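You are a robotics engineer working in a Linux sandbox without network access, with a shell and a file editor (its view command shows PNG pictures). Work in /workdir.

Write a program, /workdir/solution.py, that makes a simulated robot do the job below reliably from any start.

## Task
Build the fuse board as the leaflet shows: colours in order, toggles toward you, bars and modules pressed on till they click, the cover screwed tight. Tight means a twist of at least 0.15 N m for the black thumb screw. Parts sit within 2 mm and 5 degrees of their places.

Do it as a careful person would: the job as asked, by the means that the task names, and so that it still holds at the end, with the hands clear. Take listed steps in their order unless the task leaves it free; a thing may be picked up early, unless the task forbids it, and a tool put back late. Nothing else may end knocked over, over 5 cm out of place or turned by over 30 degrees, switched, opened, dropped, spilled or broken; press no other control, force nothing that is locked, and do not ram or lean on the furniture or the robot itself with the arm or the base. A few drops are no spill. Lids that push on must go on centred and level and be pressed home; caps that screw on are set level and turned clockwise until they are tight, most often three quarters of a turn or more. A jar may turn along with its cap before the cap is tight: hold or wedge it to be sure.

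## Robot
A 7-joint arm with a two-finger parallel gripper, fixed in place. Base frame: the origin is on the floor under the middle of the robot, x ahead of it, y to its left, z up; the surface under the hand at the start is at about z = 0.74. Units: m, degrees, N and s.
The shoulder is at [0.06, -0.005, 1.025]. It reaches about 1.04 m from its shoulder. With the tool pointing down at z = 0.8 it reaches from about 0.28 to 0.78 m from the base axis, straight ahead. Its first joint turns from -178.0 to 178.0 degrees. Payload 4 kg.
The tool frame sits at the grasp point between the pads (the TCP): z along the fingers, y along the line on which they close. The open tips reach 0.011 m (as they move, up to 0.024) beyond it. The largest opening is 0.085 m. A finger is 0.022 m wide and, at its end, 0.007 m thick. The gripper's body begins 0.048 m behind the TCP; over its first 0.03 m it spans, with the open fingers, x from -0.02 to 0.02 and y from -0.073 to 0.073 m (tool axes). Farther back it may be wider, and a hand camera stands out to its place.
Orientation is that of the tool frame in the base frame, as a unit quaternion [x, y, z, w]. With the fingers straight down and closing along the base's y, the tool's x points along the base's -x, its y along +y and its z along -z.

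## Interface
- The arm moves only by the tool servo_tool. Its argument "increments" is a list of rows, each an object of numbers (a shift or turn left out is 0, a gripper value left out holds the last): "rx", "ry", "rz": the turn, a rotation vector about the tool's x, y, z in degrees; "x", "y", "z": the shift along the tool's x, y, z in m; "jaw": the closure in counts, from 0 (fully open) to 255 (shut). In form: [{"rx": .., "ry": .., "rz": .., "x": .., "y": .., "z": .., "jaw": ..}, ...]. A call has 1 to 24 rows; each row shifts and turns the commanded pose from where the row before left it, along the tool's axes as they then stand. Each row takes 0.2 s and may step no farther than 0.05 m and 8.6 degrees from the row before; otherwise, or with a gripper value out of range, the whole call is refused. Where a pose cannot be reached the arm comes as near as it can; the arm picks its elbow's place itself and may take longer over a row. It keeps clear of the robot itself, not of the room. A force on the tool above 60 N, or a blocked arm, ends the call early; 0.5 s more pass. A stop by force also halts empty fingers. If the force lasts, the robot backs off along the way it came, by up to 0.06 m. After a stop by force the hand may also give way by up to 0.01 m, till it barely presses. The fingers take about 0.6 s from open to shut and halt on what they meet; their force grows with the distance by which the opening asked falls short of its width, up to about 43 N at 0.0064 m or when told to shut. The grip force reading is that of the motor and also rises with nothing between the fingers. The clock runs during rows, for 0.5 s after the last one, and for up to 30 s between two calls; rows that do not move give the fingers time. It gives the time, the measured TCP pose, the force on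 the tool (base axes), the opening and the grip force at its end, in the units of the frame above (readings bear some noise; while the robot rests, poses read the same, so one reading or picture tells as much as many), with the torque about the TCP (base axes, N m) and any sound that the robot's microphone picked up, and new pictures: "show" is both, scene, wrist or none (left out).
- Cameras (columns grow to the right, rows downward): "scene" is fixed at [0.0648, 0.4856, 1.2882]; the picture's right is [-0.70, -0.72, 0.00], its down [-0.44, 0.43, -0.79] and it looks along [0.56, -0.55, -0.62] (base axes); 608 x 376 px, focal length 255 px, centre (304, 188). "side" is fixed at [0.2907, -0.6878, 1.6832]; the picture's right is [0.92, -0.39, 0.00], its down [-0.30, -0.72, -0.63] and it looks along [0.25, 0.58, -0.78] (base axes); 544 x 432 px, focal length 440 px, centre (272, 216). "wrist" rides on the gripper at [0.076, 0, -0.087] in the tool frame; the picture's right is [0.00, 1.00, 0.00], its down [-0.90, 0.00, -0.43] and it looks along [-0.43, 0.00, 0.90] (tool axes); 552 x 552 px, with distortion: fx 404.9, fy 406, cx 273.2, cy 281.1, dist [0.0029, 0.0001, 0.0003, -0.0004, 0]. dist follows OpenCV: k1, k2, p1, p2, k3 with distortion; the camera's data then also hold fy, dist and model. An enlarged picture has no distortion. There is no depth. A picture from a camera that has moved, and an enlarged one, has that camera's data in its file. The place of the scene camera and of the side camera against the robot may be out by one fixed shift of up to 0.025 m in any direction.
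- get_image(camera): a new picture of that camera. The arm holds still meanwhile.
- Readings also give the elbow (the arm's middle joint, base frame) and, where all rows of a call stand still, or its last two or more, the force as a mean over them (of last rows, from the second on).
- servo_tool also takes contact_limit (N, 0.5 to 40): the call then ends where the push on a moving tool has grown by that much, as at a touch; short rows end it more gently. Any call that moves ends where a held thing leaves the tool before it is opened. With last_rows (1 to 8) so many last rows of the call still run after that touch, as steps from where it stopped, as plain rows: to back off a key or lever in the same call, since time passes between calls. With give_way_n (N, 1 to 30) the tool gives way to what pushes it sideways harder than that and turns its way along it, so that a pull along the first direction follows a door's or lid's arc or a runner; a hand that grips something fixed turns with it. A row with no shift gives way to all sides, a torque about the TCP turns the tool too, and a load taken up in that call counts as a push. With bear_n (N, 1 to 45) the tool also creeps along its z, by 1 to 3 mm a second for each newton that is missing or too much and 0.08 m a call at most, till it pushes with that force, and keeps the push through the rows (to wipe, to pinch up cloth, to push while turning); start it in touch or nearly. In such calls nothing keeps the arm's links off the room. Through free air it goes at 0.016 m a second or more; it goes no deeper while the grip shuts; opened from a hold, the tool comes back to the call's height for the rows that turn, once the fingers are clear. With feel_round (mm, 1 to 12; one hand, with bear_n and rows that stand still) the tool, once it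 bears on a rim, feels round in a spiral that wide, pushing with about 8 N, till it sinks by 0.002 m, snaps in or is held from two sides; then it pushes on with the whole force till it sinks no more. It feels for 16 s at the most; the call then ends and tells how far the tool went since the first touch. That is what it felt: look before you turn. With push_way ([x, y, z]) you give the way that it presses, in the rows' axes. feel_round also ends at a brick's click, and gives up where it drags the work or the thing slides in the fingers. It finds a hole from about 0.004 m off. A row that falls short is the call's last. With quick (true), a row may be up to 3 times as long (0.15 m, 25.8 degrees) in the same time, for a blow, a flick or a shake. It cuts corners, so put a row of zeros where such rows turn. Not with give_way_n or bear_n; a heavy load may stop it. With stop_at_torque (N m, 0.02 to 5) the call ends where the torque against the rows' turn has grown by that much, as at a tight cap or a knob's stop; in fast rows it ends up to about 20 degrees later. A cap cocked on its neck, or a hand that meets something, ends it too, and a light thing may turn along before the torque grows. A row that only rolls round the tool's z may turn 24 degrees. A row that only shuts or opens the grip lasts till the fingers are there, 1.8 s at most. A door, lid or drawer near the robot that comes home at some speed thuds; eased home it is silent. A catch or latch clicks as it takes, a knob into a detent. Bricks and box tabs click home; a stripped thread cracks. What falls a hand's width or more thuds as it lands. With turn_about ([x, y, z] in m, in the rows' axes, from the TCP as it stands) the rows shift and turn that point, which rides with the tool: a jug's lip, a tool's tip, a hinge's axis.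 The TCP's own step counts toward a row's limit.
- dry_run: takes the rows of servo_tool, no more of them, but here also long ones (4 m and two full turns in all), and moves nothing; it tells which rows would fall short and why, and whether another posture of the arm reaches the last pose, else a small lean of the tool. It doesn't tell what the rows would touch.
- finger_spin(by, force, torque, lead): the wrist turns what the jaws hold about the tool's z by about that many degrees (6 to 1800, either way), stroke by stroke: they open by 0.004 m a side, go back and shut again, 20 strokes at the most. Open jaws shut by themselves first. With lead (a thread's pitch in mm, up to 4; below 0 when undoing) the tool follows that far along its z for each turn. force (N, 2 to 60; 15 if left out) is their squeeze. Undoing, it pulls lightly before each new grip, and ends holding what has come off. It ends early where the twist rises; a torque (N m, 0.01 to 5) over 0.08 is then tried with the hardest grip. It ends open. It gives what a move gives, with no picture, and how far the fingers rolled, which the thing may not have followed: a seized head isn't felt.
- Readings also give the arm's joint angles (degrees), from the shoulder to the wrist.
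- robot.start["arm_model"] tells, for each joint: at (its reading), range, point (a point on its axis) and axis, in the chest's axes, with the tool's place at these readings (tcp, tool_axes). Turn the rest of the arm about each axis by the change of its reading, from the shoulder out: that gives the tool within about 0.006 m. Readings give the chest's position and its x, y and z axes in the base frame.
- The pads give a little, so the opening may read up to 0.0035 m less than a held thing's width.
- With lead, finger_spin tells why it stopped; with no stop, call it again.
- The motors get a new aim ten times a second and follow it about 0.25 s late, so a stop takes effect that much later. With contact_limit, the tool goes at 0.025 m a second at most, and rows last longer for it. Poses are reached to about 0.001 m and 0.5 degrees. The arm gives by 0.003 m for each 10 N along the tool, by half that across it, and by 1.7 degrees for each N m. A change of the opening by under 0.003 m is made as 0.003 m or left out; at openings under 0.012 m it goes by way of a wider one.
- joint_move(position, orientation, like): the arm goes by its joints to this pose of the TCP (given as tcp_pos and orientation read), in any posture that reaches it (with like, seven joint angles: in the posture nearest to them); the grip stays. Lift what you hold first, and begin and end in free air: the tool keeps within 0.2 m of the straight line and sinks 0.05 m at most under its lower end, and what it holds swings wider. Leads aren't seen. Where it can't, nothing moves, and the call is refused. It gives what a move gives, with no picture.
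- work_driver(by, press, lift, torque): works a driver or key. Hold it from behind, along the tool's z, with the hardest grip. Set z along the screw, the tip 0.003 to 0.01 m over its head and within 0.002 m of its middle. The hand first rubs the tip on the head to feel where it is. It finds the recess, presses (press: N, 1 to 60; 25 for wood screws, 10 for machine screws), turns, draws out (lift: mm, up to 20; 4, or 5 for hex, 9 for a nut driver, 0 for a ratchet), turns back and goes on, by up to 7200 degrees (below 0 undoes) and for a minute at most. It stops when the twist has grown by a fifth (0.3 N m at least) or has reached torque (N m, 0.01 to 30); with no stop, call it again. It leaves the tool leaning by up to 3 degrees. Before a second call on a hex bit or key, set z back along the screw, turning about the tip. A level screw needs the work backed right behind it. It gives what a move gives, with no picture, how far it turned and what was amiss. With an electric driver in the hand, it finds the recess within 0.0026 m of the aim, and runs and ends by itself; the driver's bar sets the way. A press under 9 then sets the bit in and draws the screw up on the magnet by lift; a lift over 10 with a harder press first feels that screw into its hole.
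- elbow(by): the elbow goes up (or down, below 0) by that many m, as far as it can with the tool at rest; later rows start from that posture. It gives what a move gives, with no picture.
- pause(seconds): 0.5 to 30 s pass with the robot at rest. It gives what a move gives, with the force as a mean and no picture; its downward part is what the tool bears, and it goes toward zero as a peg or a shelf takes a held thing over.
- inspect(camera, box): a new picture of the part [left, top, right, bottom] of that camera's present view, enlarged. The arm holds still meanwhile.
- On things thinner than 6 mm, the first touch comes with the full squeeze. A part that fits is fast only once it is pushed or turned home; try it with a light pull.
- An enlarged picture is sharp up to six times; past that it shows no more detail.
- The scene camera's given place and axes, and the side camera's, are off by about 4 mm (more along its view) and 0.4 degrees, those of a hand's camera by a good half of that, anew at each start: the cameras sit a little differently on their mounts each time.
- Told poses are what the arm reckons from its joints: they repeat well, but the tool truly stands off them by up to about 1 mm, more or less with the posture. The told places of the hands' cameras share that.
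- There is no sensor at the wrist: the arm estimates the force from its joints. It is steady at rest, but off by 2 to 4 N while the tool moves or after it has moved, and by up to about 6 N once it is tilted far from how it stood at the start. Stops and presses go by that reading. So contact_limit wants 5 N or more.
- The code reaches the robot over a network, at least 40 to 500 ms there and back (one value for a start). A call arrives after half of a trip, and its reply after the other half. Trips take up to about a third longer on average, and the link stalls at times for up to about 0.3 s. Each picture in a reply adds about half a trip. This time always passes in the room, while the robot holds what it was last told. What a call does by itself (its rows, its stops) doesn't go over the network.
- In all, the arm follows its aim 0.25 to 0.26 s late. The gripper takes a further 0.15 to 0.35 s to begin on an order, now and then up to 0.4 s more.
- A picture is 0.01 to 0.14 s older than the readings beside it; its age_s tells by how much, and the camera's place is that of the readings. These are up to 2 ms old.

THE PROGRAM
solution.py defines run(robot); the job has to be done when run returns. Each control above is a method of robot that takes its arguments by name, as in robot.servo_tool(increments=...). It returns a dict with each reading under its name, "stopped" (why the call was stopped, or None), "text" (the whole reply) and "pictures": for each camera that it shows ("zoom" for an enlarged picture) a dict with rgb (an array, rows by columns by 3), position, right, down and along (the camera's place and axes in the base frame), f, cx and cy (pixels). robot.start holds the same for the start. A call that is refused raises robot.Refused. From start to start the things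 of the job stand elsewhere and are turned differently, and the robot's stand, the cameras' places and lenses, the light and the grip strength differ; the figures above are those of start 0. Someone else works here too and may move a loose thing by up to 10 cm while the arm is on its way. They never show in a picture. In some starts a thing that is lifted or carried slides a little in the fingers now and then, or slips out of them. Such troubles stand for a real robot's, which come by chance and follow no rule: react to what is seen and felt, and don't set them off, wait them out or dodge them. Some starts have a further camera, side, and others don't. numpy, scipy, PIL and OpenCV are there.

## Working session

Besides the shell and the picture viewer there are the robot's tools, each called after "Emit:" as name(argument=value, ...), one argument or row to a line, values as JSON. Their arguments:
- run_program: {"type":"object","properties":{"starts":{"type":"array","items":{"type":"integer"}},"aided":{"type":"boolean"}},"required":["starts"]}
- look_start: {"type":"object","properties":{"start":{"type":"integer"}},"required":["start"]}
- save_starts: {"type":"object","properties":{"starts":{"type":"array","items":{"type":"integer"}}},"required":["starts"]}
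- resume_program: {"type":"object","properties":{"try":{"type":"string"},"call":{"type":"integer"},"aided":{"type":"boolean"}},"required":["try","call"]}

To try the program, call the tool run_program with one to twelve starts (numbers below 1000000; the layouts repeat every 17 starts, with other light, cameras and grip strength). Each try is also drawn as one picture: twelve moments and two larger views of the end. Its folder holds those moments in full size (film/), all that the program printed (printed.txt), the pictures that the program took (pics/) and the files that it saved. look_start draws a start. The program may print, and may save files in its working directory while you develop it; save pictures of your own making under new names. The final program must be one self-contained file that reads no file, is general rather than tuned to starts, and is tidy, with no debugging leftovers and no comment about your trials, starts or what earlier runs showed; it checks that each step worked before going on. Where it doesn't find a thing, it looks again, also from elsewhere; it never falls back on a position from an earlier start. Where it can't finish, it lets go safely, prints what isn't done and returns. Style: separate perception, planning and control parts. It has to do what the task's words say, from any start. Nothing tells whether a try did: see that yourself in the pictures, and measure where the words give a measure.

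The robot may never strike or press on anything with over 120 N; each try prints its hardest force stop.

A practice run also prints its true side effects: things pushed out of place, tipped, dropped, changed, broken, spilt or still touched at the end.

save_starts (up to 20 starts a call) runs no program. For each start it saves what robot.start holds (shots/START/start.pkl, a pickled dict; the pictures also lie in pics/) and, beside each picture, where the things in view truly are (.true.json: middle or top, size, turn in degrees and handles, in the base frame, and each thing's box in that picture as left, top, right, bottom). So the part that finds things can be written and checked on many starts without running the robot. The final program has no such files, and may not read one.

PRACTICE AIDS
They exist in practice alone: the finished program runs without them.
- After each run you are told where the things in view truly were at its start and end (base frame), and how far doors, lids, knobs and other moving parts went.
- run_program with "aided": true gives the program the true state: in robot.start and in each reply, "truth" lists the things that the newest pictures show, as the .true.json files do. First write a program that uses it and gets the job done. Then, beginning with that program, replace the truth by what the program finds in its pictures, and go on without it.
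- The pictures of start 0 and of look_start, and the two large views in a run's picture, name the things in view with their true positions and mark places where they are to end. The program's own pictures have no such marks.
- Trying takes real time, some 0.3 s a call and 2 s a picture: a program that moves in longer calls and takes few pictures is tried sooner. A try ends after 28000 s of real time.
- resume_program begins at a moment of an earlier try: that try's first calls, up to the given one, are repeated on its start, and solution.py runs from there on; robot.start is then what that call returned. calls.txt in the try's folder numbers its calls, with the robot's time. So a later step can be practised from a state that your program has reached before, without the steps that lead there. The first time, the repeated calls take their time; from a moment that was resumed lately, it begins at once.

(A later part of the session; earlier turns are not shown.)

```bash
cd /workdir && cat src/a_geometry.py src/b_parts.py
```

```text
import functools
import itertools
import math

import cv2
import numpy as np
from scipy import ndimage
from scipy.spatial import ConvexHull
from scipy.spatial.transform import Rotation

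MM = 0.001
X, Y, Z = np.eye(3)
TABLE_Z = 0.74


# ======================================================================================
# Geometry: poses are 4 x 4 matrices, shapes are unions of convex solids
# ======================================================================================

def pose(position=(0, 0, 0), rotation=None):
    out = np.eye(4)
    out[:3, 3] = position
    if rotation is not None:
        out[:3, :3] = rotation
    return out


def turn(axis, degrees):
    return Rotation.from_rotvec(np.asarray(axis, float) * math.radians(degrees)).as_matrix()


def turned(axis, degrees):
    return pose(rotation=turn(axis, degrees))


def shift_mm(x=0.0, y=0.0, z=0.0):
    return pose((x * MM, y * MM, z * MM))


def raised(frame, height):
    return pose((0, 0, height)) @ frame


def inverse(frame):
    return pose(-frame[:3, :3].T @ frame[:3, 3], frame[:3, :3].T)


def carry(frame, points):
    return np.asarray(points) @ frame[:3, :3].T + frame[:3, 3]


def rotvec(rotation):
    return Rotation.from_matrix(rotation).as_rotvec()


def twist(frame):
    """Shift and rotation vector of a pose, as six numbers."""
    return np.r_[frame[:3, 3], rotvec(frame[:3, :3])]


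def untwist(six):
    return pose(six[:3], Rotation.from_rotvec(six[3:]).as_matrix())


def gap(a, b, point=(0, 0, 0)):
    """How far two poses of one body are apart: metres at a point of the body, and degrees."""
    return (float(np.linalg.norm(carry(a, point) - carry(b, point))),
            math.degrees(np.linalg.norm(rotvec(a[:3, :3].T @ b[:3, :3]))))


def unit(vector):
    return vector / np.maximum(np.linalg.norm(vector, axis=-1, keepdims=True), 1e-12)


def heading(vector):
    return math.degrees(math.atan2(vector[1], vector[0]))


def angle_between(a, b):
    return math.degrees(math.acos(np.clip(unit(a) @ unit(b), -1, 1)))


def wrap(degrees):
    return (degrees + 180) % 360 - 180


class Solid:
    """A convex body of one colour, from its corners in mm. Paint is a solid too thin to touch."""

    def __init__(self, corners_mm, colour, paint=False):
        self.corners = np.array(corners_mm, float) * MM
        self.colour, self.paint = colour, paint
        hull = ConvexHull(self.corners)
        keys = np.round(hull.equations * (1e4, 1e4, 1e4, 1e6)) + 0.0
        _, first, face = np.unique(keys, axis=0, return_index=True, return_inverse=True)
        face = face.ravel()
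        self.planes = hull.equations[first]
        self.triangles = [(corner, face[k]) for k, corner in enumerate(hull.simplices)]
        self.edges = [(*np.delete(hull.simplices[k], j), face[k], face[other])
                      for k in range(len(face)) for j, other in enumerate(hull.neighbors[k])
                      if face[k] < face[other]]
        self.low, self.high = self.corners.min(0), self.corners.max(0)

    def holds(self, points):
        return (points @ self.planes[:, :3].T + self.planes[:, 3]).max(-1) < 0


def block(x, y, z, colour, bevel=0.0):
    """A box over the ranges x, y and z; a single number means that far to either side of zero."""
    ranges = np.array([(-r, r) if np.isscalar(r) else r for r in (x, y, z)], float)
    middle, half = ranges.mean(1), abs(ranges[:, 1] - ranges[:, 0]) / 2
    signs = np.array(list(itertools.product((-1, 1), repeat=3)))
    insets = (1 - np.eye(3)) * bevel if bevel else np.zeros((1, 3))
    return Solid([middle + sign * (half - inset) for sign in signs for inset in insets], colour)


def patch(x, y, z, colour):
    """Paint over the ranges x and y, on a level face at height z."""
    solid = block(x, y, (z - 0.05, z + 0.05), colour)
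    solid.paint = True
    return solid


def prism(outline, axis, ends, colour):
    """An outline in the two other coordinates, drawn out along axis 0, 1 or 2."""
    return Solid([np.insert(np.array(p, float), axis, end) for p in outline for end in ends], colour)


def lathe(centre, axis, profile, colour, sides=16, paint=False):
    """A body of revolution from (radius, place along the axis) pairs."""
    ring = [(math.cos(a), math.sin(a)) for a in np.arange(sides) * 2 * math.pi / sides]
    return Solid([np.insert(np.add(centre, np.multiply(radius, spoke)), axis, place)
                  for radius, place in profile for spoke in ring], colour, paint)


def disc(centre, axis, place, radius, colour):
    return lathe(centre, axis, [(radius, place - 0.05), (radius, place + 0.05)], colour, paint=True)


class Shape:
    """A rigid thing: its solids, the boxes that bound them, and points on its edges and faces."""

    def __init__(self, solids, spacing=2 * MM):
        self.solids, self.spacing = solids, spacing
        self.bodies = [s for s in solids if not s.paint]
        self.corners = np.vstack([s.corners for s in self.bodies])
        self.middle = (self.corners.min(0) + self.corners.max(0)) / 2
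        self.hull = self.corners[ConvexHull(self.corners).vertices]
        self.radius = np.linalg.norm(self.corners - self.middle, axis=1).max()
        self.boxes = Boxes(np.array([(s.low + s.high) / 2 for s in self.bodies]),
                           np.tile(np.eye(3), (len(self.bodies), 1, 1)),
                           np.array([(s.high - s.low) / 2 for s in self.bodies]))
        self._sample_edges()

    def holds(self, points):
        inside = np.zeros(points.shape[:-1], bool)
        for solid in self.bodies:
            near = ((points > solid.low) & (points < solid.high)).all(-1)
            inside[near] |= solid.holds(points[near])
        return inside

    def _sample_edges(self):
        """Keeps the edges that show on the union: not buried ones, nor seams in a flat face."""
        rows = []
        for index, solid in enumerate(self.solids):
            for i, j, f, g in solid.edges:
                a, b = solid.corners[i], solid.corners[j]
                length = np.linalg.norm(b - a)
                if length < 0.7 * MM:
                    continue
                count = max(1, round(length / (self.spacing / 2 if solid.paint else self.spacing)))
                for t in (np.arange(count) + 0.5) / count:
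                    rows.append((*(a + t * (b - a)), *((b - a) / length), *solid.planes[f, :3],
                                 *solid.planes[g, :3], index, i, j, t))
        rows = np.array(rows)
        points, along, first = rows[:, :3], rows[:, 3:6], rows[:, 6:9]
        angles = (np.arange(16) + 0.5) * math.pi / 8
        ring = (np.cos(angles)[:, None] * first[:, None]
                + np.sin(angles)[:, None] * np.cross(along, first)[:, None])
        buried = self.holds(points[:, None] + 0.2 * MM * ring).sum(1)
        paint = np.array([s.paint for s in self.solids])[rows[:, 12].astype(int)]
        rows = rows[np.where(paint, ~self.holds(points) & (buried < 14), (buried != 8) & (buried < 14))]
        self.edge_points, self.edge_along = rows[:, :3], rows[:, 3:6]
        self.edge_normals = rows[:, 6:12].reshape(-1, 2, 3)
        self.edge_owner = rows[:, 12].astype(int)
        self.edge_source = rows[:, 13:]
        self.edge_sharp = (self.edge_normals[:, 0] * self.edge_normals[:, 1]).sum(1) < 0.75

    def hides(self, eye, points):
        """Which points this shape hides from the eye (all in the shape's frame)."""
        hidden = np.zeros(len(points), bool)
        rays = points - eye
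        reach = 1 - 0.3 * MM / np.linalg.norm(rays, axis=1)
        for solid, crossed in zip(self.bodies, self.boxes.crossed(eye, rays, reach).T):
            if crossed.any():
                hidden[crossed] |= ray_hits(solid.planes, eye, rays[crossed], reach[crossed])
        return hidden


def ray_hits(planes, eye, rays, reach):
    """Whether rays from the eye pass through a convex body before the fraction `reach` of them."""
    rate = rays @ planes[:, :3].T
    rate = np.where(abs(rate) < 1e-12, 1e-12, rate)
    cut = -(planes[:, :3] @ eye + planes[:, 3] + 0.02 * MM) / rate
    enter = np.where(rate < 0, cut, 0).max(1)
    leave = np.where(rate > 0, cut, np.inf).min(1)
    return (enter < leave) & (enter < reach)


class Boxes:
    """A set of oriented boxes: centres, axes (as columns) and half sizes."""

    def __init__(self, centres, axes, halves):
        self.centres, self.axes, self.halves = centres, axes, halves

    def __len__(self):
        return len(self.centres)

    def __getitem__(self, chosen):
        return Boxes(self.centres[chosen], self.axes[chosen], self.halves[chosen])

    def __add__(self, other):
        return Boxes(*(np.concatenate([getattr(self, field), getattr(other, field)])
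                       for field in ("centres", "axes", "halves")))

    @staticmethod
    def none():
        return Boxes(np.zeros((0, 3)), np.zeros((0, 3, 3)), np.zeros((0, 3)))

    def at(self, frame):
        return Boxes(carry(frame, self.centres), frame[:3, :3] @ self.axes, self.halves)

    def grown(self, margin):
        return Boxes(self.centres, self.axes, self.halves + margin)

    def extents(self):
        return (abs(self.axes) @ self.halves[..., None])[..., 0]

    def crossed(self, eye, rays, reach):
        """For each ray and box, whether the ray enters the box before the fraction `reach` of it."""
        start = np.einsum("bi,bij->bj", eye - self.centres, self.axes)
        rate = (rays @ self.axes.transpose(1, 0, 2).reshape(3, -1)).reshape(len(rays), len(self), 3)
        rate = np.where(abs(rate) < 1e-12, 1e-12, rate)
        middle, span = -start / rate, self.halves / abs(rate)
        enter, leave = (middle - span).max(2), (middle + span).min(2)
        return (enter < leave) & (leave > 0) & (enter < reach[:, None])

    def clearance(self, frames, others, most=0.02):
        """For each frame, the least gap (up to `most`) between these boxes there and the others."""
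        frames = np.asarray(frames).reshape(-1, 4, 4)
        least = np.full(len(frames), most)
        if not len(others) or not len(self) or not len(frames):
            return least
        centres = np.einsum("fij,bj->fbi", frames[:, :3, :3], self.centres) + frames[:, None, :3, 3]
        axes = frames[:, None, :3, :3] @ self.axes
        extents = (abs(axes) @ self.halves[..., None])[..., 0] + most
        spans = others.extents()
        close = ((others.centres + spans > (centres - extents).min((0, 1)))
                 & (others.centres - spans < (centres + extents).max((0, 1)))).all(1)
        others, spans = others[close], spans[close]
        near = np.ones((len(frames), len(self), len(others)), bool)
        for k in range(3):
            near &= abs(centres[..., k, None] - others.centres[:, k]) < extents[..., k, None] + spans[:, k]
        f, b, o = np.nonzero(near)
        np.minimum.at(least, f, box_gaps(centres[f, b], axes[f, b], self.halves[b],
                                         others.centres[o], others.axes[o], others.halves[o]))
        return least


def box_gaps(centre_a, axes_a, half_a, centre_b, axes_b, half_b):
    """The widest gap between pairs of boxes along their separating axes; negative if they overlap."""
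    rotation = axes_a.transpose(0, 2, 1) @ axes_b
    size = abs(rotation)
    offset = np.einsum("nij,ni->nj", axes_a, centre_b - centre_a)
    widest = np.maximum(
        (abs(offset) - half_a - np.einsum("nij,nj->ni", size, half_b)).max(1, initial=-1),
        (abs(np.einsum("nij,ni->nj", rotation, offset)) - half_b
         - np.einsum("nij,ni->nj", size, half_a)).max(1, initial=-1))
    for i, j in itertools.product(range(3), repeat=2):
        i1, i2, j1, j2 = (i + 1) % 3, (i + 2) % 3, (j + 1) % 3, (j + 2) % 3
        length = np.sqrt(np.maximum(1 - rotation[:, i, j] ** 2, 1e-9))
        apart = (abs(offset[:, i2] * rotation[:, i1, j] - offset[:, i1] * rotation[:, i2, j])
                 - half_a[:, i1] * size[:, i2, j] - half_a[:, i2] * size[:, i1, j]
                 - half_b[:, j1] * size[:, i, j2] - half_b[:, j2] * size[:, i, j1])
        widest = np.maximum(widest, np.where(length > 0.02, apart / length, -1))
    return widest


# ======================================================================================
# The kit, in mm. Each part's z points up as it is fitted, and its y to the rear of the case
# ======================================================================================

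SIDES = (-1, 1)
PITCH = 18
RAIL_Y = -22
FLOOR_Z = 23.5
WALL_Z = 54
NOTCH_X = (-90, -30, 30, 90)
POST_X = 123


def frustum(levels, colour, x=0.0, y=0.0):
    """Rectangles about one upright axis, given as (half length, half width, height)."""
    return Solid([(x + i * a, y + j * b, z) for a, b, z in levels for i in SIDES for j in SIDES], colour)


def fence(x, y, half_x, half_y, thick, z, colour):
    return ([block((x - half_x, x + half_x), (y + s * (half_y - thick), y + s * half_y), z, colour) for s in SIDES]
            + [block((x + s * (half_x - thick), x + s * half_x), (y - half_y + thick, y + half_y - thick), z, colour)
               for s in SIDES])


def case_shape():
    solids = [block(146, 96, (0, 20), "wood", bevel=1.5), block(137, 84, (20, FLOOR_Z), "white"),
              block(137, (-84, -81), (FLOOR_Z, WALL_Z), "white"), block(134, (81, 84), (FLOOR_Z, 32), "white"),
              block(108, (RAIL_Y - 13.5, RAIL_Y + 13.5), (FLOOR_Z, 24.5), "steel")]
    stops = [-134] + [x + s * 11 for x in NOTCH_X for s in SIDES] + [134]
    solids += [block(stops[k:k + 2], (81, 84), (32, WALL_Z), "white") for k in range(0, 10, 2)]
    for s, label in zip(SIDES, ("blue", "green")):
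        solids += [block((s * 134, s * 137), (-81, 84), (FLOOR_Z, WALL_Z), "white"),
                   block((s * 12, s * 100), (42, 56), (FLOOR_Z, 33), "white"),
                   disc((s * 24, 49), 2, 33, 3.05, "black"), disc((s * 88, 49), 2, 33, 3.05, "black"),
                   patch((s * 50.5, s * 61.5), (27.5, 38.5), FLOOR_Z, label),
                   block(108, (RAIL_Y + s * 12.7, RAIL_Y + s * 17.5), (29.5, 30.5), "steel"),
                   prism([(s * 108.4, FLOOR_Z), (s * 114.2, FLOOR_Z), (s * 114.2, 43.5), (s * 112.3, 45.5),
                          (s * 110.3, 45.5), (s * 108.4, 43.5)], 1, (RAIL_Y - 22, RAIL_Y + 22), "black"),
                   lathe((s * POST_X, RAIL_Y), 2, [(6.5, FLOOR_Z), (6.5, 88)], "white", sides=20),
                   disc((s * POST_X, RAIL_Y), 2, 88, 4.15, "brass"),
                   disc((s * POST_X, RAIL_Y), 2, 88.05, 2.75, "black")]
    return Shape(solids, 3 * MM)


def cover_shape():
    top = (34, 36.6)
    solids = fence(0, 0, 137, 84, 3, (0, 34), "white")
    solids += [block(137, (-84, RAIL_Y - 23.3), top, "white"), block(137, (RAIL_Y + 23.3, 84), top, "white"),
               frustum([(45, 7, 36.6), (45, 7, 52.6), (43, 5, 54.6)], "grey", y=25)]
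    for s in SIDES:
        solids += [block((s * 108.8, s * 137), (RAIL_Y - 23.3, RAIL_Y + 23.3), top, "white"),
                   disc((s * POST_X, RAIL_Y), 2, 36.6, 3.1, "black")]
    return Shape(solids, 3 * MM)


def housing(half_width, half_length, colour):
    """What breakers and blanks share: two feet astride the rail, the shoulders and the nose."""
    foot, middle = (half_length - 17.9) / 2, (half_length + 17.9) / 2
    nose = [(s * y, z) for s in SIDES for y, z in ((22.5, 42), (22.5, 68), (20.6, 70))]
    return [block(half_width, half_length, (6, 42), colour), prism(nose, 0, (-half_width, half_width), colour)] + [
        frustum([(half_width - 1.2, foot - 1.8, 0), (half_width, foot, 2.7), (half_width, foot, 6)], colour, y=s * middle)
        for s in SIDES]


def module_shape(poles):
    half = poles * PITCH / 2 - 0.2
    solids = housing(half, 41, "white")
    solids += [prism([(-17, 70), (-3, 70), (-11, 78), (-15.5, 77)], 0, (2.2 - half, half - 2.2), "own"),
               patch(half - 1, (12.5, 20), 70, "own")]
    for x in (np.arange(poles) - (poles - 1) / 2) * PITCH:
        solids += [patch((x - 4.5, x + 4.5), (-35.3, -30.7), 42, "black"), disc((x, 32.7), 2, 42.5, 3.1, "steel")]
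    return Shape(solids)


def entry_shape():
    solids = [block(10.65, 1.85, (3.2, 25.7), "black")]
    for s in SIDES:
        solids += [prism([(s * 1.85, 25.7), (s * 7, 25.7), (s * 7, 0), (s * 3.6, 0), (s * 1.85, 3.1)], 0, (-15, 15), "black"),
                   disc((0, 13.7), 1, s * 7.2, 7.4, "black")]
    return Shape(solids, 1.2 * MM)


def bar_shape():
    solids = [block(42, 7, (0, 15), "own", bevel=1), block(38.5, 3.65, (14, 21.6), "brass")]
    solids += [lathe((s * 32, 0), 2, [(2.95, 0), (2.95, -6.2), (1.7, -8)], "own", sides=12) for s in SIDES]
    solids += [lathe((11 * k, 0), 2, [(2.5, 21.6), (2.5, 23.2)], "steel", sides=10) for k in range(-3, 4)]
    return Shape(solids)


def comb_shape():
    teeth = [frustum([(4, 1.7, 0), (4, 1.7, -5.8), (2.4, 0.5, -8.7)], "copper", x=k * PITCH) for k in range(-3, 4)]
    return Shape([block(62.8, 4.8, (0, 7), "red"), block(15, 4.8, (7, 20), "red")] + teeth)


def screw_shape():
    return Shape([lathe((0, 0), 2, [(12.5, 0), (12.5, 11.3), (11.2, 12.5)], "black", sides=24),
                  lathe((0, 0), 2, [(2.45, 0), (2.45, -17)], "steel", sides=10)])


MODULE_NESTS = ([(47 * (k - 2.5), 0, 1) for k in range(6)]
                + [(92.5, 114, 1), (36.5, 114, 1), (-31.5, 114, 2), (-105.5, 114, 2)])
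ENTRY_NESTS = (-96, -32, 32, 96)


def module_tray_shape():
    solids = [block(142, (-113, 161), (0, 9), "wood")]
    for x, y, poles in MODULE_NESTS:
        half, span = poles * PITCH / 2 + 0.7, (y - 17, y + 17)
        solids += [block((x + s * half, x + s * (half + 6)), span, (9, 26), "wood") for s in SIDES]
        solids.append(block((x - half, x + half), span, (9, 15), "wood"))
    solids += fence(-56, -86, 65, 9, 6, (9, 16), "wood")
    for x in (52.5, 112.5):
        solids += fence(x, -86, 9, 9, 6, (9, 22.5), "wood")
    return Shape(solids, 4 * MM)


def cover_tray_shape():
    solids = [block(142, (-67, 217), (0, 9), "wood")]
    for x in ENTRY_NESTS:
        solids += fence(x, 0, 20.8, 12.7, 5, (9, 13.5), "wood")
    for s in SIDES:
        solids += fence(s * 64, -47.8, 41.8, 9.7, 6, (9, 17.5), "wood")
    return Shape(solids, 4 * MM)


def leaflet_shape():
    slices = [(z, z * 0.33) for z in np.linspace(0, 295, 7)]
    return Shape([prism([(y0, z0), (200 - y0, z0), (y1, z1), (200 - y1, z1)], 0, (-212.5, 212.5), "white")
                  for (z0, y0), (z1, y1) in zip(slices, slices[1:])], 6 * MM)


class Kind:
    """A sort of thing: its shape, the colour of its marked faces and the turns that leave it alike."""

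    def __init__(self, name, shape, colour=None, symmetry=1):
        self.name, self.shape, self.colour = name, shape, colour
        self.symmetries = [turned(Z, 360 * k / symmetry) for k in range(symmetry)]
        self.round = symmetry > 2

    def nearest(self, frame, other):
        """Of the poses that look like `frame`, the one turned least from `other`."""
        return max((frame @ s for s in self.symmetries), key=lambda f: np.sum(f[:3, :3] * other[:3, :3]))

    def gap(self, a, b):
        distance = gap(a, b, self.shape.middle)[0]
        return distance, angle_between(a[:3, 2], b[:3, 2]) if self.round else gap(self.nearest(a, b), b)[1]


class Thing:
    """One thing on the table, with its last known pose."""

    def __init__(self, kind, frame=None):
        self.kind, self.shape, self.frame = kind, kind.shape, frame

    @property
    def middle(self):
        return carry(self.frame, self.shape.middle)

    @property
    def boxes(self):
        return self.shape.boxes.at(self.frame)


CASE = Kind("case", case_shape())
COVER = Kind("cover", cover_shape())
MODULE_TRAY = Kind("module tray", module_tray_shape())
COVER_TRAY = Kind("cover tray", cover_tray_shape())
LEAFLET = Kind("leaflet", leaflet_shape())
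ONE_POLE, TWO_POLE, BAR = module_shape(1), module_shape(2), bar_shape()
BARS = [Kind(colour + " bar", BAR, colour, symmetry=2) for colour in ("blue", "green")]
MODULES = [Kind("red isolator", TWO_POLE, "red"), Kind("teal leakage module", TWO_POLE, "teal")] + [
    Kind(colour + " breaker", ONE_POLE, colour) for colour in ("black", "yellow", "blue", "orange", "purple", "green")]
BLANK = Kind("blank", Shape(housing(8.8, 27, "grey")), symmetry=2)
ENTRY = Kind("cable entry", entry_shape(), symmetry=2)
COMB = Kind("comb", comb_shape(), symmetry=2)
SCREW = Kind("thumb screw", screw_shape(), symmetry=24)
```

```bash
cd /workdir && cat src/c_arm.py src/d_vision.py
```

```text
# ======================================================================================
# The robot's own body: gripper outline and arm kinematics
# ======================================================================================

FULL_OPENING = 85.3 * MM
PAD_HALF_WIDTH = 11 * MM
PAD_LENGTH = 37.5 * MM


def tip_reach(opening):
    """How far the finger tips stand out beyond the TCP at this opening."""
    return math.sqrt((57.5 * MM) ** 2 - (opening / 2 - 5.7 * MM) ** 2) - 33.1 * MM


def finger_boxes(opening):
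    """Both fingers with their links, in the tool frame."""
    face, tip = opening / 2 / MM, tip_reach(opening) / MM
    rows = []
    for side in (-1, 1):
        rows += [((0, side * (face + 4), tip - 19), 0, (11, 4, 19)),
                 ((0, side * (face + 10.5), tip - 22), 0, (7.5, 3, 19)),
                 ((0, side * (face + 16.6), tip - 29), side * 20.5, (9, 6, 24)),
                 ((0, side * (face + 16), tip - 49), 0, (17, 16, 10)),
                 ((0, side * (face + 77) / 2, (tip - 150) / 2), 0, (20, (71 - face) / 2, (tip + 38) / 2))]
    return boxes_from(rows)


def boxes_from(rows):
    return Boxes(np.array([r[0] for r in rows], float) * MM, np.array([turn(X, r[1]) for r in rows]),
                 np.array([r[2] for r in rows], float) * MM)


PALM_BOXES = boxes_from([((0, 0, -74), 0, (20, 45, 26)),
                         ((0, 0, -120), 0, (39, 40, 24)),
                         ((-45, 0, -103), 0, (11, 18, 20)),
                         ((80, 0, -97), 0, (20, 22, 20)),
                         ((50, 0, -115), 0, (16, 12, 12)),
                         ((55, 0, -150), 0, (23, 46, 14)),
                         ((0, 0, -205), 0, (46, 46, 62)),
                         ((0, 0, -310), 0, (62, 62, 52))])


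def hand_boxes(opening):
    return finger_boxes(opening) + PALM_BOXES


class Arm:
    """Closed-form kinematics of the arm, near enough to judge reach and to choose a posture."""

    SWIVELS = np.radians(np.arange(-60, 61, 10))

    def __init__(self, start):
        model = start["arm_model"]
        points = np.array(model["point"]) + start["chest position"]
        self.shoulder = points[1]
        self.upper = np.linalg.norm(points[3] - points[1])
        self.fore = np.linalg.norm(points[5] - points[3])
        self.hand = np.linalg.norm(np.array(model["tcp"]) - model["point"][5])
        self.limits = np.array(model["range"])
        chain = np.eye(3)
        for angle, axis in zip(model["at"], (Z, Y, -Z, Y, -Z, Y, -Z)):
            chain = chain @ turn(axis, angle)
        self.flange = chain.T @ np.array(model["tool_axes"]).T

    def postures(self, frames):
        """For each tool pose, the best joint angles and their strain; the strain is inf out of reach."""
        frames = np.asarray(frames).reshape(-1, 4, 4)
        wrist = frames[:, :3, 3] - self.hand * frames[:, :3, 2] - self.shoulder
        span = np.linalg.norm(wrist, axis=1)
        spare = self.upper + self.fore - span
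        line = unit(wrist)
        across = unit(np.cross(Z, line))
        along = np.minimum((self.upper ** 2 - self.fore ** 2 + span ** 2) / (2 * span), self.upper)
        out = np.sqrt(self.upper ** 2 - along ** 2)
        elbow = (along[:, None] * line)[:, None] + out[:, None, None] * (
            np.cos(self.SWIVELS)[:, None] * np.cross(line, across)[:, None]
            + np.sin(self.SWIVELS)[:, None] * across[:, None])
        q1, q2, first = self._swing(unit(elbow))
        q3, q4, second = self._swing(np.einsum("fsji,fsj->fsi", first, unit(wrist[:, None] - elbow)))
        rest = (first @ second).swapaxes(-1, -2) @ (frames[:, None, :3, :3] @ self.flange.T)
        q5, q6, third = self._swing(rest[..., 2])
        roll = third.swapaxes(-1, -2) @ rest
        q7 = np.arctan2(roll[..., 1, 0], roll[..., 0, 0])
        joints = np.degrees(np.stack([q1, q2, -q3, q4, -q5, q6, -q7], -1))
        leaning_back = abs(joints[..., 2:3]) > 90
        joints = np.where(leaning_back, wrap(joints * (1, -1, 1, 1, 1, 1, 1) + (180, 0, 180, 0, 0, 0, 0)), joints)
        flipped = wrap(joints * (1, 1, 1, 1, 1, -1, 1) + (0, 0, 0, 0, 180, 0, 180))
        joints = np.concatenate([joints, flipped], 1)
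        room = np.minimum(joints - self.limits[:, 0], self.limits[:, 1] - joints)
        strain = ((np.maximum(1 - room / (30, 20, 30, 15, 35, 15, 45), 0) ** 2).sum(-1) * 2
                  + (joints[..., 2] / 90) ** 2 * 0.5 + np.tile(self.SWIVELS ** 2, 2) * 0.6 + (joints[..., 5] < 0) * 0.4
                  + (np.maximum(1 - abs(joints[..., 5]) / 15, 0)) * 0.5
                  + (np.maximum(1 - spare / 0.04, 0) ** 2)[:, None])
        strain[(room < (6, 6, 6, 3, 10, 4, 10)).any(-1) | (spare < 0.006)[:, None]] = np.inf
        best = strain.argmin(1)
        rows = np.arange(len(frames))
        return joints[rows, best], strain[rows, best]

    def strain(self, frames):
        return self.postures(frames)[1]

    @staticmethod
    def _swing(direction):
        """The turns about z and then y that take z onto the direction, and their rotation."""
        about_z = np.arctan2(direction[..., 1], direction[..., 0])
        about_y = np.arccos(np.clip(direction[..., 2], -1, 1))
        side = np.stack([-np.sin(about_z), np.cos(about_z), 0 * about_z], -1)
        return about_z, about_y, np.stack([np.cross(side, direction), side, direction], -1)


# ======================================================================================
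# Perception: pictures, and the fitting of shapes to their colours and edges
# ======================================================================================

# How each shade looks to the camera, in light and in shadow.
SHADES = {
    "mat": [(150, 178, 154), (112, 140, 114), (62, 84, 62), (186, 206, 190)],
    "wood": [(180, 148, 106), (222, 194, 142), (122, 88, 46), (196, 176, 140), (76, 54, 26), (130, 106, 74)],
    "light": [(230, 228, 224), (196, 194, 194), (180, 182, 192), (190, 182, 168)],
    "grey": [(150, 142, 128), (130, 130, 134), (116, 106, 92)],
    "dark": [(78, 78, 82), (46, 45, 44), (20, 19, 16), (66, 62, 54)],
    "red": [(200, 52, 50), (226, 92, 84), (120, 24, 20)],
    "orange": [(236, 140, 50), (240, 172, 90), (190, 96, 20)],
    "yellow": [(232, 214, 70), (238, 228, 120), (180, 150, 30)],
    "green": [(50, 150, 64), (120, 200, 130), (24, 92, 30)],
    "teal": [(60, 176, 178), (110, 200, 200), (24, 110, 110)],
    "blue": [(66, 110, 206), (120, 160, 226), (32, 60, 130)],
    "purple": [(140, 70, 190), (184, 134, 216), (84, 36, 116)],
}

# How well each colour of a surface agrees with each shade seen in its place.
AGREEMENT = {
    "mat": {"mat": 1, "dark": 0.35},
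    "wood": {"wood": 1, "dark": 0.4, "grey": 0.25, "orange": 0.5, "yellow": 0.3},
    "white": {"light": 1, "grey": 1, "dark": 0.35, "wood": 0.3, "mat": 0.1},
    "grey": {"light": 0.9, "grey": 1, "dark": 0.85, "mat": 0.1, "wood": 0.1},
    "black": {"dark": 1, "grey": 0.6},
    "steel": {"light": 1, "grey": 1, "dark": 0.8, "wood": 0.5, "mat": 0.5},
    "brass": {"yellow": 1, "wood": 0.9, "orange": 0.9, "light": 0.7, "dark": 0.5, "grey": 0.4},
    "copper": {"orange": 1, "wood": 1, "red": 0.7, "light": 0.7, "yellow": 0.5, "dark": 0.3},
    "red": {"red": 1, "orange": 0.3, "dark": 0.1},
    "orange": {"orange": 1, "wood": 0.3, "red": 0.3},
    "yellow": {"yellow": 1, "wood": 0.2},
    "green": {"green": 1, "mat": 0.15, "dark": 0.1},
    "teal": {"teal": 1, "mat": 0.1},
    "blue": {"blue": 1, "dark": 0.1},
    "purple": {"purple": 1},
    "anything": dict.fromkeys(SHADES, 1),
}
COLOURS = list(AGREEMENT) + ["own"]
AGREES = np.array([[row.get(shade, 0) for shade in SHADES] for row in AGREEMENT.values()], np.float32)
MAT_RGB = np.array((146, 170, 146))
EDGE_BINS = 6


def shade_features(rgb):
    rgb = np.asarray(rgb, np.float32)
    level = rgb.max(-1) + 25
    return np.stack([(rgb[..., 0] - rgb[..., 1]) / level, (rgb[..., 1] - rgb[..., 2]) / level, 0.2 * np.log(level)], -1)


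def classify(rgb):
    samples = shade_features([sample for samples in SHADES.values() for sample in samples])
    shade = np.array([k for k, samples in enumerate(SHADES.values()) for _ in samples], np.uint8)
    return shade[(shade_features(rgb) @ samples.T - (samples ** 2).sum(1) / 2).argmax(-1)]


def palette(kind):
    """Colour numbers of a shape's solids as they are on this kind of thing."""
    return np.array([*range(len(AGREEMENT)), COLOURS.index(kind.colour or "anything")], np.uint8)


class Canvas:
    """A camera's depth map and colour map, into which shapes are drawn."""

    def __init__(self, size, focal, centre):
        self.size, self.focal, self.centre = size, focal, centre
        self.across, self.down = ((np.arange(size, dtype=np.float32) - np.float32(c)) / np.float32(focal) for c in centre)
        self.depth = np.full((size, size), np.inf, np.float32)
        self.colour = np.zeros((size, size), np.uint8)

    def draw(self, shape, seen_at):
        """Draws a shape whose pose in the camera's frame is `seen_at`."""
        for solid in shape.solids:
            corners = carry(seen_at, solid.corners)
            if corners[:, 2].max() < 0.01:
                continue
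            pixels = corners[:, :2] / np.maximum(corners[:, 2:], 0.002) * self.focal + self.centre
            (left, top), (right, bottom) = np.clip([pixels.min(0), pixels.max(0) + 1], 0, self.size).astype(int)
            if left == right or top == bottom:
                continue
            normals = solid.planes[:, :3] @ seen_at[:3, :3].T
            heights = solid.planes[:, 3] - normals @ seen_at[:3, 3]
            slopes = (-normals / np.where(abs(heights) < 1e-7, 1e-7, heights)[:, None]).astype(np.float32)
            nearness = (slopes[:, 0, None] * self.across[left:right])[:, None] + (
                slopes[:, 1, None] * self.down[top:bottom] + slopes[:, 2, None])[:, :, None]
            enter = nearness[heights > 0].min(0, initial=np.inf)
            depth = self.depth[top:bottom, left:right]
            hit = (enter > nearness[heights <= 0].max(0, initial=0)) & (enter > 1 / depth) & (enter < 200)
            depth[hit] = 1 / enter[hit]
            self.colour[top:bottom, left:right][hit] = COLOURS.index(solid.colour)


class Picture:
    """One picture of the hand's camera. Its maps of shade, edge and depth are at half size."""

    def __init__(self, rgb, frame, focal, centre, tool, opening, gains=1.0):
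        self.rgb, self.frame, self.focal, self.centre = rgb, frame, focal, np.array(centre, float)
        self.tool, self.opening, self.gains = tool, opening, gains
        self.size = len(rgb) // 2
        self.eye = frame[:3, 3]
        self._layers = {}

    def project(self, points):
        """Pixels and depths of points in the base frame."""
        local = (points - self.eye) @ self.frame[:3, :3]
        depth = np.maximum(local[..., 2], 0.002)
        return local[..., :2] / depth[..., None] * self.focal + self.centre, depth

    def cells(self, pixels):
        """Flat indices into the half-size maps, and which pixels lie within the picture."""
        cell = ((pixels + 0.5) / 2).astype(np.int32)
        inside = ((cell > 0) & (cell < self.size - 1)).all(-1)
        return np.where(inside, cell[..., 1] * self.size + cell[..., 0], 0), inside

    def shows(self, point, margin=0.0):
        pixel, depth = self.project(point)
        return (abs(pixel - self.size) < self.size + (margin * self.focal / depth)[..., None]).all(-1) & (depth > 0.02)

    def canvas(self):
        return Canvas(self.size, self.focal / 2, (self.centre - 0.5) / 2)

    def small(self):
        small = cv2.resize(self.rgb, (self.size, self.size), interpolation=cv2.INTER_AREA)
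        return cv2.GaussianBlur(small, (0, 0), 0.5)

    def shades(self):
        return classify(self.small * np.float32(self.gains))

    def edge_distances(self):
        """For each direction of an edge, the distance to the nearest one, in quarters of a cell."""
        toned = cv2.LUT(self.small, TONE.astype(np.uint8))
        dx, dy = (cv2.Sobel(toned, cv2.CV_16S, *order) for order in ((1, 0), (0, 1)))
        edges = cv2.Canny(dx, dy, 40, 80, L2gradient=True) > 0
        dx, dy = dx.astype(np.float32), dy.astype(np.float32)
        direction = np.arctan2(2 * (dx * dy).sum(-1), (dx * dx - dy * dy).sum(-1)) / 2 * EDGE_BINS / math.pi
        maps = []
        for k in range(EDGE_BINS):
            alike = abs((direction - k + EDGE_BINS / 2) % EDGE_BINS - EDGE_BINS / 2) < 0.9
            distance = cv2.distanceTransform((~(edges & alike)).astype(np.uint8), cv2.DIST_L2, 3)
            maps.append(np.minimum(distance * 4, 255).astype(np.uint8).ravel())
        return np.array(maps)

    def finger_depth(self):
        canvas = self.canvas()
        if self.opening is not None:
            canvas.draw(finger_shape(round(self.opening, 3)), inverse(self.frame) @ self.tool)
        return canvas.depth

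    def layer(self, thing):
        """The cells that a thing covers, with its depth and colour there."""
        key = thing.frame.tobytes()
        if self._layers.get(thing, (None,))[0] != key:
            canvas = self.canvas()
            if self.shows(thing.middle, 1.5 * thing.shape.radius):
                canvas.draw(thing.shape, inverse(self.frame) @ thing.frame)
            cells = np.flatnonzero(canvas.depth < np.inf).astype(np.int32)
            self._layers[thing] = key, (cells, canvas.depth.flat[cells], palette(thing.kind)[canvas.colour.flat[cells]])
        return self._layers[thing][1]

    def edges_near(self, pixels, along, reach):
        """The way to the likeliest edge across from each point, in pixels, and that edge's contrast."""
        normal = along[:, ::-1] * (1, -1)
        steps = np.arange(-reach - 2, reach + 3)
        line = (pixels[:, None] + steps[:, None] * normal[:, None]).astype(np.float32)
        profile = sum(TONE[cv2.remap(self.rgb, line + np.float32(k * along[:, None]), None, cv2.INTER_LINEAR,
                                     borderMode=cv2.BORDER_REPLICATE)] for k in (-3, -1.5, 0, 1.5, 3)) / 5
        slope = ndimage.gaussian_filter1d(profile, 0.9, axis=1, order=1, mode="nearest")[:, 1:-1]
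        slope = np.sqrt((slope ** 2).sum(-1))
        before, here, after = slope[:, :-2], slope[:, 1:-1], slope[:, 2:]
        peak = (here > before) & (here >= after) & (here > 2)
        offset = steps[2:-2] + peak * 0.5 * (before - after) / np.minimum(before - 2 * here + after, -1e-6)
        merit = peak * here / (here + 8) * np.exp(-(offset / reach) ** 2)
        best = np.arange(len(merit)), merit.argmax(1)
        return normal, offset[best], (peak * here)[best]


# A tone curve that lifts the contrast within dark things.
TONE = (255 * ((np.arange(256) + 6) / 261) ** 0.7).astype(np.float32)


@functools.lru_cache(maxsize=None)
def finger_shape(opening):
    boxes = finger_boxes(opening).grown(0.5 * MM)
    signs = np.array(list(itertools.product(SIDES, repeat=3)))
    return Shape([Solid((centre + (signs * half) @ axes.T) / MM, "anything")
                  for centre, axes, half in zip(boxes.centres, boxes.axes, boxes.halves)], 0.1)


class View:
    """A picture together with what is expected in it: the table, the known things and the fingers."""

    def __init__(self, picture, things, table):
        self.picture = picture
        canvas = picture.canvas()
        rays = np.stack(np.broadcast_arrays(canvas.across, canvas.down[:, None], np.float32(1)), -1).reshape(-1, 3)
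        rays = rays @ picture.frame[:3, :3].T.astype(np.float32)
        depth = np.float32(TABLE_Z - picture.eye[2]) / np.minimum(rays[:, 2], -1e-3)
        on_table = table.holds(picture.eye[:2] + rays[:, :2] * depth[:, None])
        colour = np.where(on_table, COLOURS.index("mat"), COLOURS.index("anything"))
        depth += 0.01
        for thing in things:
            cells, near, paint = picture.layer(thing)
            front = near < depth[cells]
            depth[cells[front]], colour[cells[front]] = near[front], paint[front]
        self.shades = picture.shades.ravel()
        self.explained = AGREES[colour, self.shades]
        self.depth = cv2.erode(np.minimum(depth.reshape(canvas.depth.shape), picture.finger_depth),
                               np.ones((3, 3), np.uint8)).ravel()

    def in_sight(self, points):
        """The cells at which points appear, whether nothing known hides them, and their depths."""
        pixels, depth = self.picture.project(points)
        cells, inside = self.picture.cells(pixels)
        return cells, inside & (depth < self.depth[cells] + 3 * MM), depth


class Table:
    """The outline of the mat, as half planes."""

    def __init__(self, corners):
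        self.planes = ConvexHull(corners).equations

    def holds(self, points, margin=0.0):
        inside = np.ones(points.shape[:-1], bool)
        for a, b, c in self.planes:
            inside &= points[..., 0] * a + points[..., 1] * b < -c - margin
        return inside


def visible_edges(shape, eye):
    """The edge points of a shape that show from an eye in its frame, and which are on its outline."""
    facing = np.einsum("nki,ni->nk", shape.edge_normals, unit(eye - shape.edge_points))
    outline = facing[:, 0] * facing[:, 1] < 0
    chosen = np.flatnonzero(np.where(shape.edge_sharp, facing.max(1) > 0.05, outline))
    chosen = chosen[~shape.hides(eye, shape.edge_points[chosen])]
    return chosen, outline[chosen]


class Aspects:
    """Samples of a shape's faces and edges as it looks from each side, worked out when first needed."""

    COUNT = 160

    def __init__(self, shape):
        self.shape = shape
        self.ready = np.zeros(7 ** 3, bool)
        self.faces, self.edges, self.along = np.zeros((3, 7 ** 3, self.COUNT, 3), np.float32)
        self.colours = np.zeros((7 ** 3, self.COUNT), np.uint8)
        self.face_weights = np.zeros((7 ** 3, self.COUNT), np.float32)

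    def index(self, directions):
        steps = np.round(3 * directions / abs(directions).max(1, keepdims=True)).astype(int)
        index = (steps + 3) @ (49, 7, 1)
        for k in np.unique(index[~self.ready[index]]):
            self._work_out(k)
        return index

    def _work_out(self, k):
        shape, random = self.shape, np.random.default_rng(k)
        look = -unit(np.array(np.unravel_index(k, (7, 7, 7))) - 3 + (0.02, 0.03, 0.05))
        right = unit(np.cross(look, (0.48, 0.6, 0.64)))
        distance = 0.25 + shape.radius
        camera = pose(shape.middle - distance * look, np.c_[right, np.cross(look, right), look])
        canvas = Canvas(64, 30 * distance / shape.radius, (31.5, 31.5))
        canvas.draw(shape, inverse(camera))
        rows, columns = np.nonzero(canvas.depth < np.inf)
        colours = canvas.colour[rows, columns]
        share = np.bincount(colours)[colours] ** -0.4 * np.where(colours == COLOURS.index("own"), 1.5, 1)
        picks = np.searchsorted(np.cumsum(share) / share.sum(), (np.arange(self.COUNT) * 0.618034 + 0.3) % 1)
        rows, columns = rows[picks], columns[picks]
        rays = np.c_[canvas.across[columns], canvas.down[rows], np.ones(self.COUNT)]
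        self.faces[k] = carry(camera, rays * canvas.depth[rows, columns, None])
        self.colours[k] = colours[picks]
        self.face_weights[k] = len(colours) / canvas.focal ** 2 * distance ** 2 / shape.radius ** 2
        chosen, outline = visible_edges(shape, camera[:3, 3])
        share = np.linalg.norm(np.cross(shape.edge_along[chosen], look), axis=1) * (1 + outline)
        picks = chosen[np.searchsorted(np.cumsum(share) / share.sum(), (np.arange(self.COUNT) * 0.618034 + random.random()) % 1)]
        self.edges[k], self.along[k] = shape.edge_points[picks], shape.edge_along[picks]
        self.ready[k] = True


aspects_of = functools.lru_cache(maxsize=None)(Aspects)


def compare(kind, frames, views, samples, blur):
    """For many poses at once: the share of the thing in sight, how well its colours agree, how much
    of the pictures it explains that nothing else does, and how near its edges lie to seen ones."""
    aspects, colours = aspects_of(kind.shape), palette(kind)
    turns, places = frames[:, :3, :3].astype(np.float32), frames[:, None, :3, 3].astype(np.float32)
    sums = np.zeros((7, len(frames)))
    for view in views:
        picture = view.picture
        near = np.flatnonzero(picture.shows(turns @ kind.shape.middle + places[:, 0], kind.shape.radius))
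        if not len(near):
            continue
        back, place = turns[near].transpose(0, 2, 1), places[near]
        index = aspects.index((back @ (picture.eye - place[:, 0])[..., None])[..., 0] - kind.shape.middle)
        cells, seen, _ = view.in_sight(aspects.faces[index, :samples] @ back + place)
        agrees = AGREES[colours[aspects.colours[index, :samples]], view.shades[cells]] * seen
        size = aspects.face_weights[index, 0]
        sums[:4, near] += (seen.mean(1), agrees.mean(1), size * (agrees - view.explained[cells] * seen).mean(1), size * seen.mean(1))
        if blur:
            points = aspects.edges[index, :samples] @ back + place
            cells, seen, depth = view.in_sight(points)
            normal = np.cross(points - picture.eye, aspects.along[index, :samples] @ back) @ picture.frame[:3, :2]
            bins = np.round(np.arctan2(normal[..., 1], normal[..., 0]) * EDGE_BINS / math.pi).astype(int) % EDGE_BINS
            apart = picture.edge_distances[bins, cells] / (4 + 2 * blur * picture.focal / depth)
            sums[4:6, near] += (seen.mean(1), (np.exp(-apart ** 2) * seen).mean(1))
    sight = sums[0] + 0.3
    return sums[0], sums[1] / sight, sums[2] / (sums[3] + 0.3 * sums[3] / np.maximum(sums[0], 1e-6) + 1e-6), sums[5] / (sums[4] + 0.3)


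def likeness(kind, frames, views, samples=48, blur=None):
    _, agreement, news, edges = compare(kind, frames, views, samples, blur)
    sunk = np.maximum(TABLE_Z - (frames[:, 2, :3] @ kind.shape.hull.T).min(1) - frames[:, 2, 3] - 2 * MM, 0)
    return agreement + news + edges - 20 * sunk


FREE = np.array([0.02, 0.02, 0.02, 0.5, 0.5, 0.5])
STANDING = np.array([0.02, 0.02, 0.0005, 0.001, 0.001, 0.5])


class Fit:
    """A pose fitted to the edges in some views, with measures of how well it accounts for them.

    `slack` tells how far it may shift and turn from the guess, along the axes of the frame `axes`."""

    def __init__(self, kind, guess, views, slack=FREE, axes=None, reaches=(4, 2.5, 1.5, 0.8, 0.5)):
        self.kind, self.frame = kind, guess
        self.axes = pose(carry(guess, kind.shape.middle), guess[:3, :3]) if axes is None else axes
        self.views = [v for v in views if v.picture.shows(carry(guess, kind.shape.middle), kind.shape.radius)]
        self.stiffness = np.diag(np.r_[slack, [0.3 * MM] * 3 * len(self.views)] ** -2.0)
        self.state = np.zeros(len(self.stiffness))
        self.support, self.spread = 0.0, np.array(slack)
        for reach in reaches:
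            self._improve(guess, reach * MM)
        self.sight, self.agreement, self.news, _ = (
            float(value[0]) for value in compare(kind, self.frame[None], self.views, Aspects.COUNT, None))
        self.score = self.agreement + self.news + 2 * self.support

    def _improve(self, guess, reach):
        rows = [self._measure(k, reach) for k in range(len(self.views))]
        rows = [row for row in rows if row is not None]
        if not rows:
            return
        slopes, misses, weights, scales, fine, counts = (np.concatenate(column) for column in zip(*rows))
        step = np.zeros(len(self.state))
        for _ in range(6):
            trust = weights / (1 + ((misses - slopes @ step) / scales) ** 2) ** 2 / scales ** 2
            normal = slopes.T @ (slopes * trust[:, None]) + self.stiffness
            step = np.linalg.solve(normal, slopes.T @ (trust * misses) - self.stiffness @ self.state)
        self.state += step
        self.frame = self.axes @ untwist(self.state[:6]) @ inverse(self.axes) @ guess
        self.spread = np.sqrt(np.diag(np.linalg.inv(normal))[:6])
        self.support = float((fine * np.exp(-((misses - slopes @ step) / scales) ** 2 / 2) * counts).sum() / (counts.sum() + 10))

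    def _measure(self, k, reach):
        """How far the seen edges lie from the shape's in one view, and how the unknowns move them."""
        view, shape = self.views[k], self.kind.shape
        picture, own = view.picture, slice(6 + 3 * k, 9 + 3 * k)
        frame = pose(self.state[own]) @ self.frame
        chosen, outline = visible_edges(shape, carry(inverse(frame), picture.eye))
        points = carry(frame, shape.edge_points[chosen])
        _, seen, depth = view.in_sight(points)
        if seen.sum() < 8:
            return None
        chosen, outline, points, depth = chosen[seen], outline[seen], points[seen], depth[seen]
        pixels = picture.project(points)[0]
        along = picture.project(points + 0.1 * MM * shape.edge_along[chosen] @ frame[:3, :3].T)[0] - pixels
        length = np.linalg.norm(along, axis=1) * depth / (0.1 * MM * picture.focal)
        scale = picture.focal / np.median(depth)
        reach = int(np.clip(round(reach * scale), 2, 30))
        normal, misses, contrast = picture.edges_near(pixels, unit(along), reach)
        push = np.c_[normal * picture.focal, -((pixels - picture.centre) * normal).sum(1)] / depth[:, None]
        push = push @ picture.frame[:3, :3].T
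        centre = carry(self.axes, self.state[:3])
        slopes = np.zeros((len(points), len(self.state)))
        slopes[:, :3] = push @ self.axes[:3, :3]
        slopes[:, 3:6] = np.cross(points - centre, push) @ self.axes[:3, :3]
        slopes[:, own] = push
        counts = np.minimum(length, 1) * (1 + outline)
        weights = counts * contrast / (contrast + 6) * min(1, 60 / len(points))
        return slopes, misses, weights, np.full(len(points), max(0.8, reach / 3)), contrast / (contrast + 2), counts


def spun(frames, middle, shifts, turns):
    """Poses shifted and turned about a body's middle, both along the base's axes."""
    out = frames.copy()
    out[:, :3, :3] = Rotation.from_rotvec(turns).as_matrix() @ frames[:, :3, :3]
    out[:, :3, 3] += shifts + (frames[:, :3, :3] - out[:, :3, :3]) @ middle
    return out


def distinct(kind, frames, scores, count, apart):
    """The indices of the best poses, leaving out those that lie close to a better one."""
    order = np.argsort(-scores)[:30 * count]
    marks = np.array([[0, 0, 0], [0, 0, 1], [0, 0, 0] if kind.round else [1, 0, 0]]) * kind.shape.radius * 0.6
    spots = [np.einsum("nij,mj->nmi", frames[order, :3, :3], carry(s, marks + kind.shape.middle))
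             + frames[order, None, :3, 3] for s in kind.symmetries[:1 if kind.round else None]]
    free, kept = np.ones(len(order), bool), []
    while free.any() and len(kept) < count:
        k = free.argmax()
        kept.append(order[k])
        for twin in spots:
            free &= np.linalg.norm(twin - spots[0][k], axis=2).max(1) > apart
    return np.array(kept)


def search(kind, frames, views, shift, angle, standing=False, keep=4):
    """Fits from the most promising of many rough poses, which may be off by `shift` and `angle`."""
    random = np.random.default_rng(1)
    scores = np.concatenate([likeness(kind, frames[k:k + 2000], views, 40) for k in range(0, len(frames), 2000)])
    mask = np.array([1, 1, 0, 0, 0, 1]) if standing else np.ones(6)
    for count, scale in ((40, 1), (30, 0.8), (20, 0.6), (14, 0.45), (10, 0.33), (8, 0.25), (8, 0.18)):
        frames = frames[distinct(kind, frames, scores, count, 2 * shift * max(scale, 0.5))]
        tries = 400 // count
        noise = random.normal(size=(len(frames), tries, 6)) * mask * scale * np.repeat((shift, math.radians(angle)), 3)
        noise *= random.random((len(frames), tries, 6)) < 0.6
        noise[:, 0] = 0
        noise = noise.reshape(-1, 6)
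        frames = spun(np.repeat(frames, tries, 0), kind.shape.middle, noise[:, :3], noise[:, 3:])
        scores = likeness(kind, frames, views, 48 if scale > 0.5 else 96, shift * scale * 0.6)
        best = scores.reshape(-1, tries).argmax(1) + np.arange(0, len(scores), tries)
        frames, scores = frames[best], scores[best]
    return [Fit(kind, frame, views, STANDING if standing else FREE)
            for frame in frames[distinct(kind, frames, scores, keep, shift / 2)]]
```

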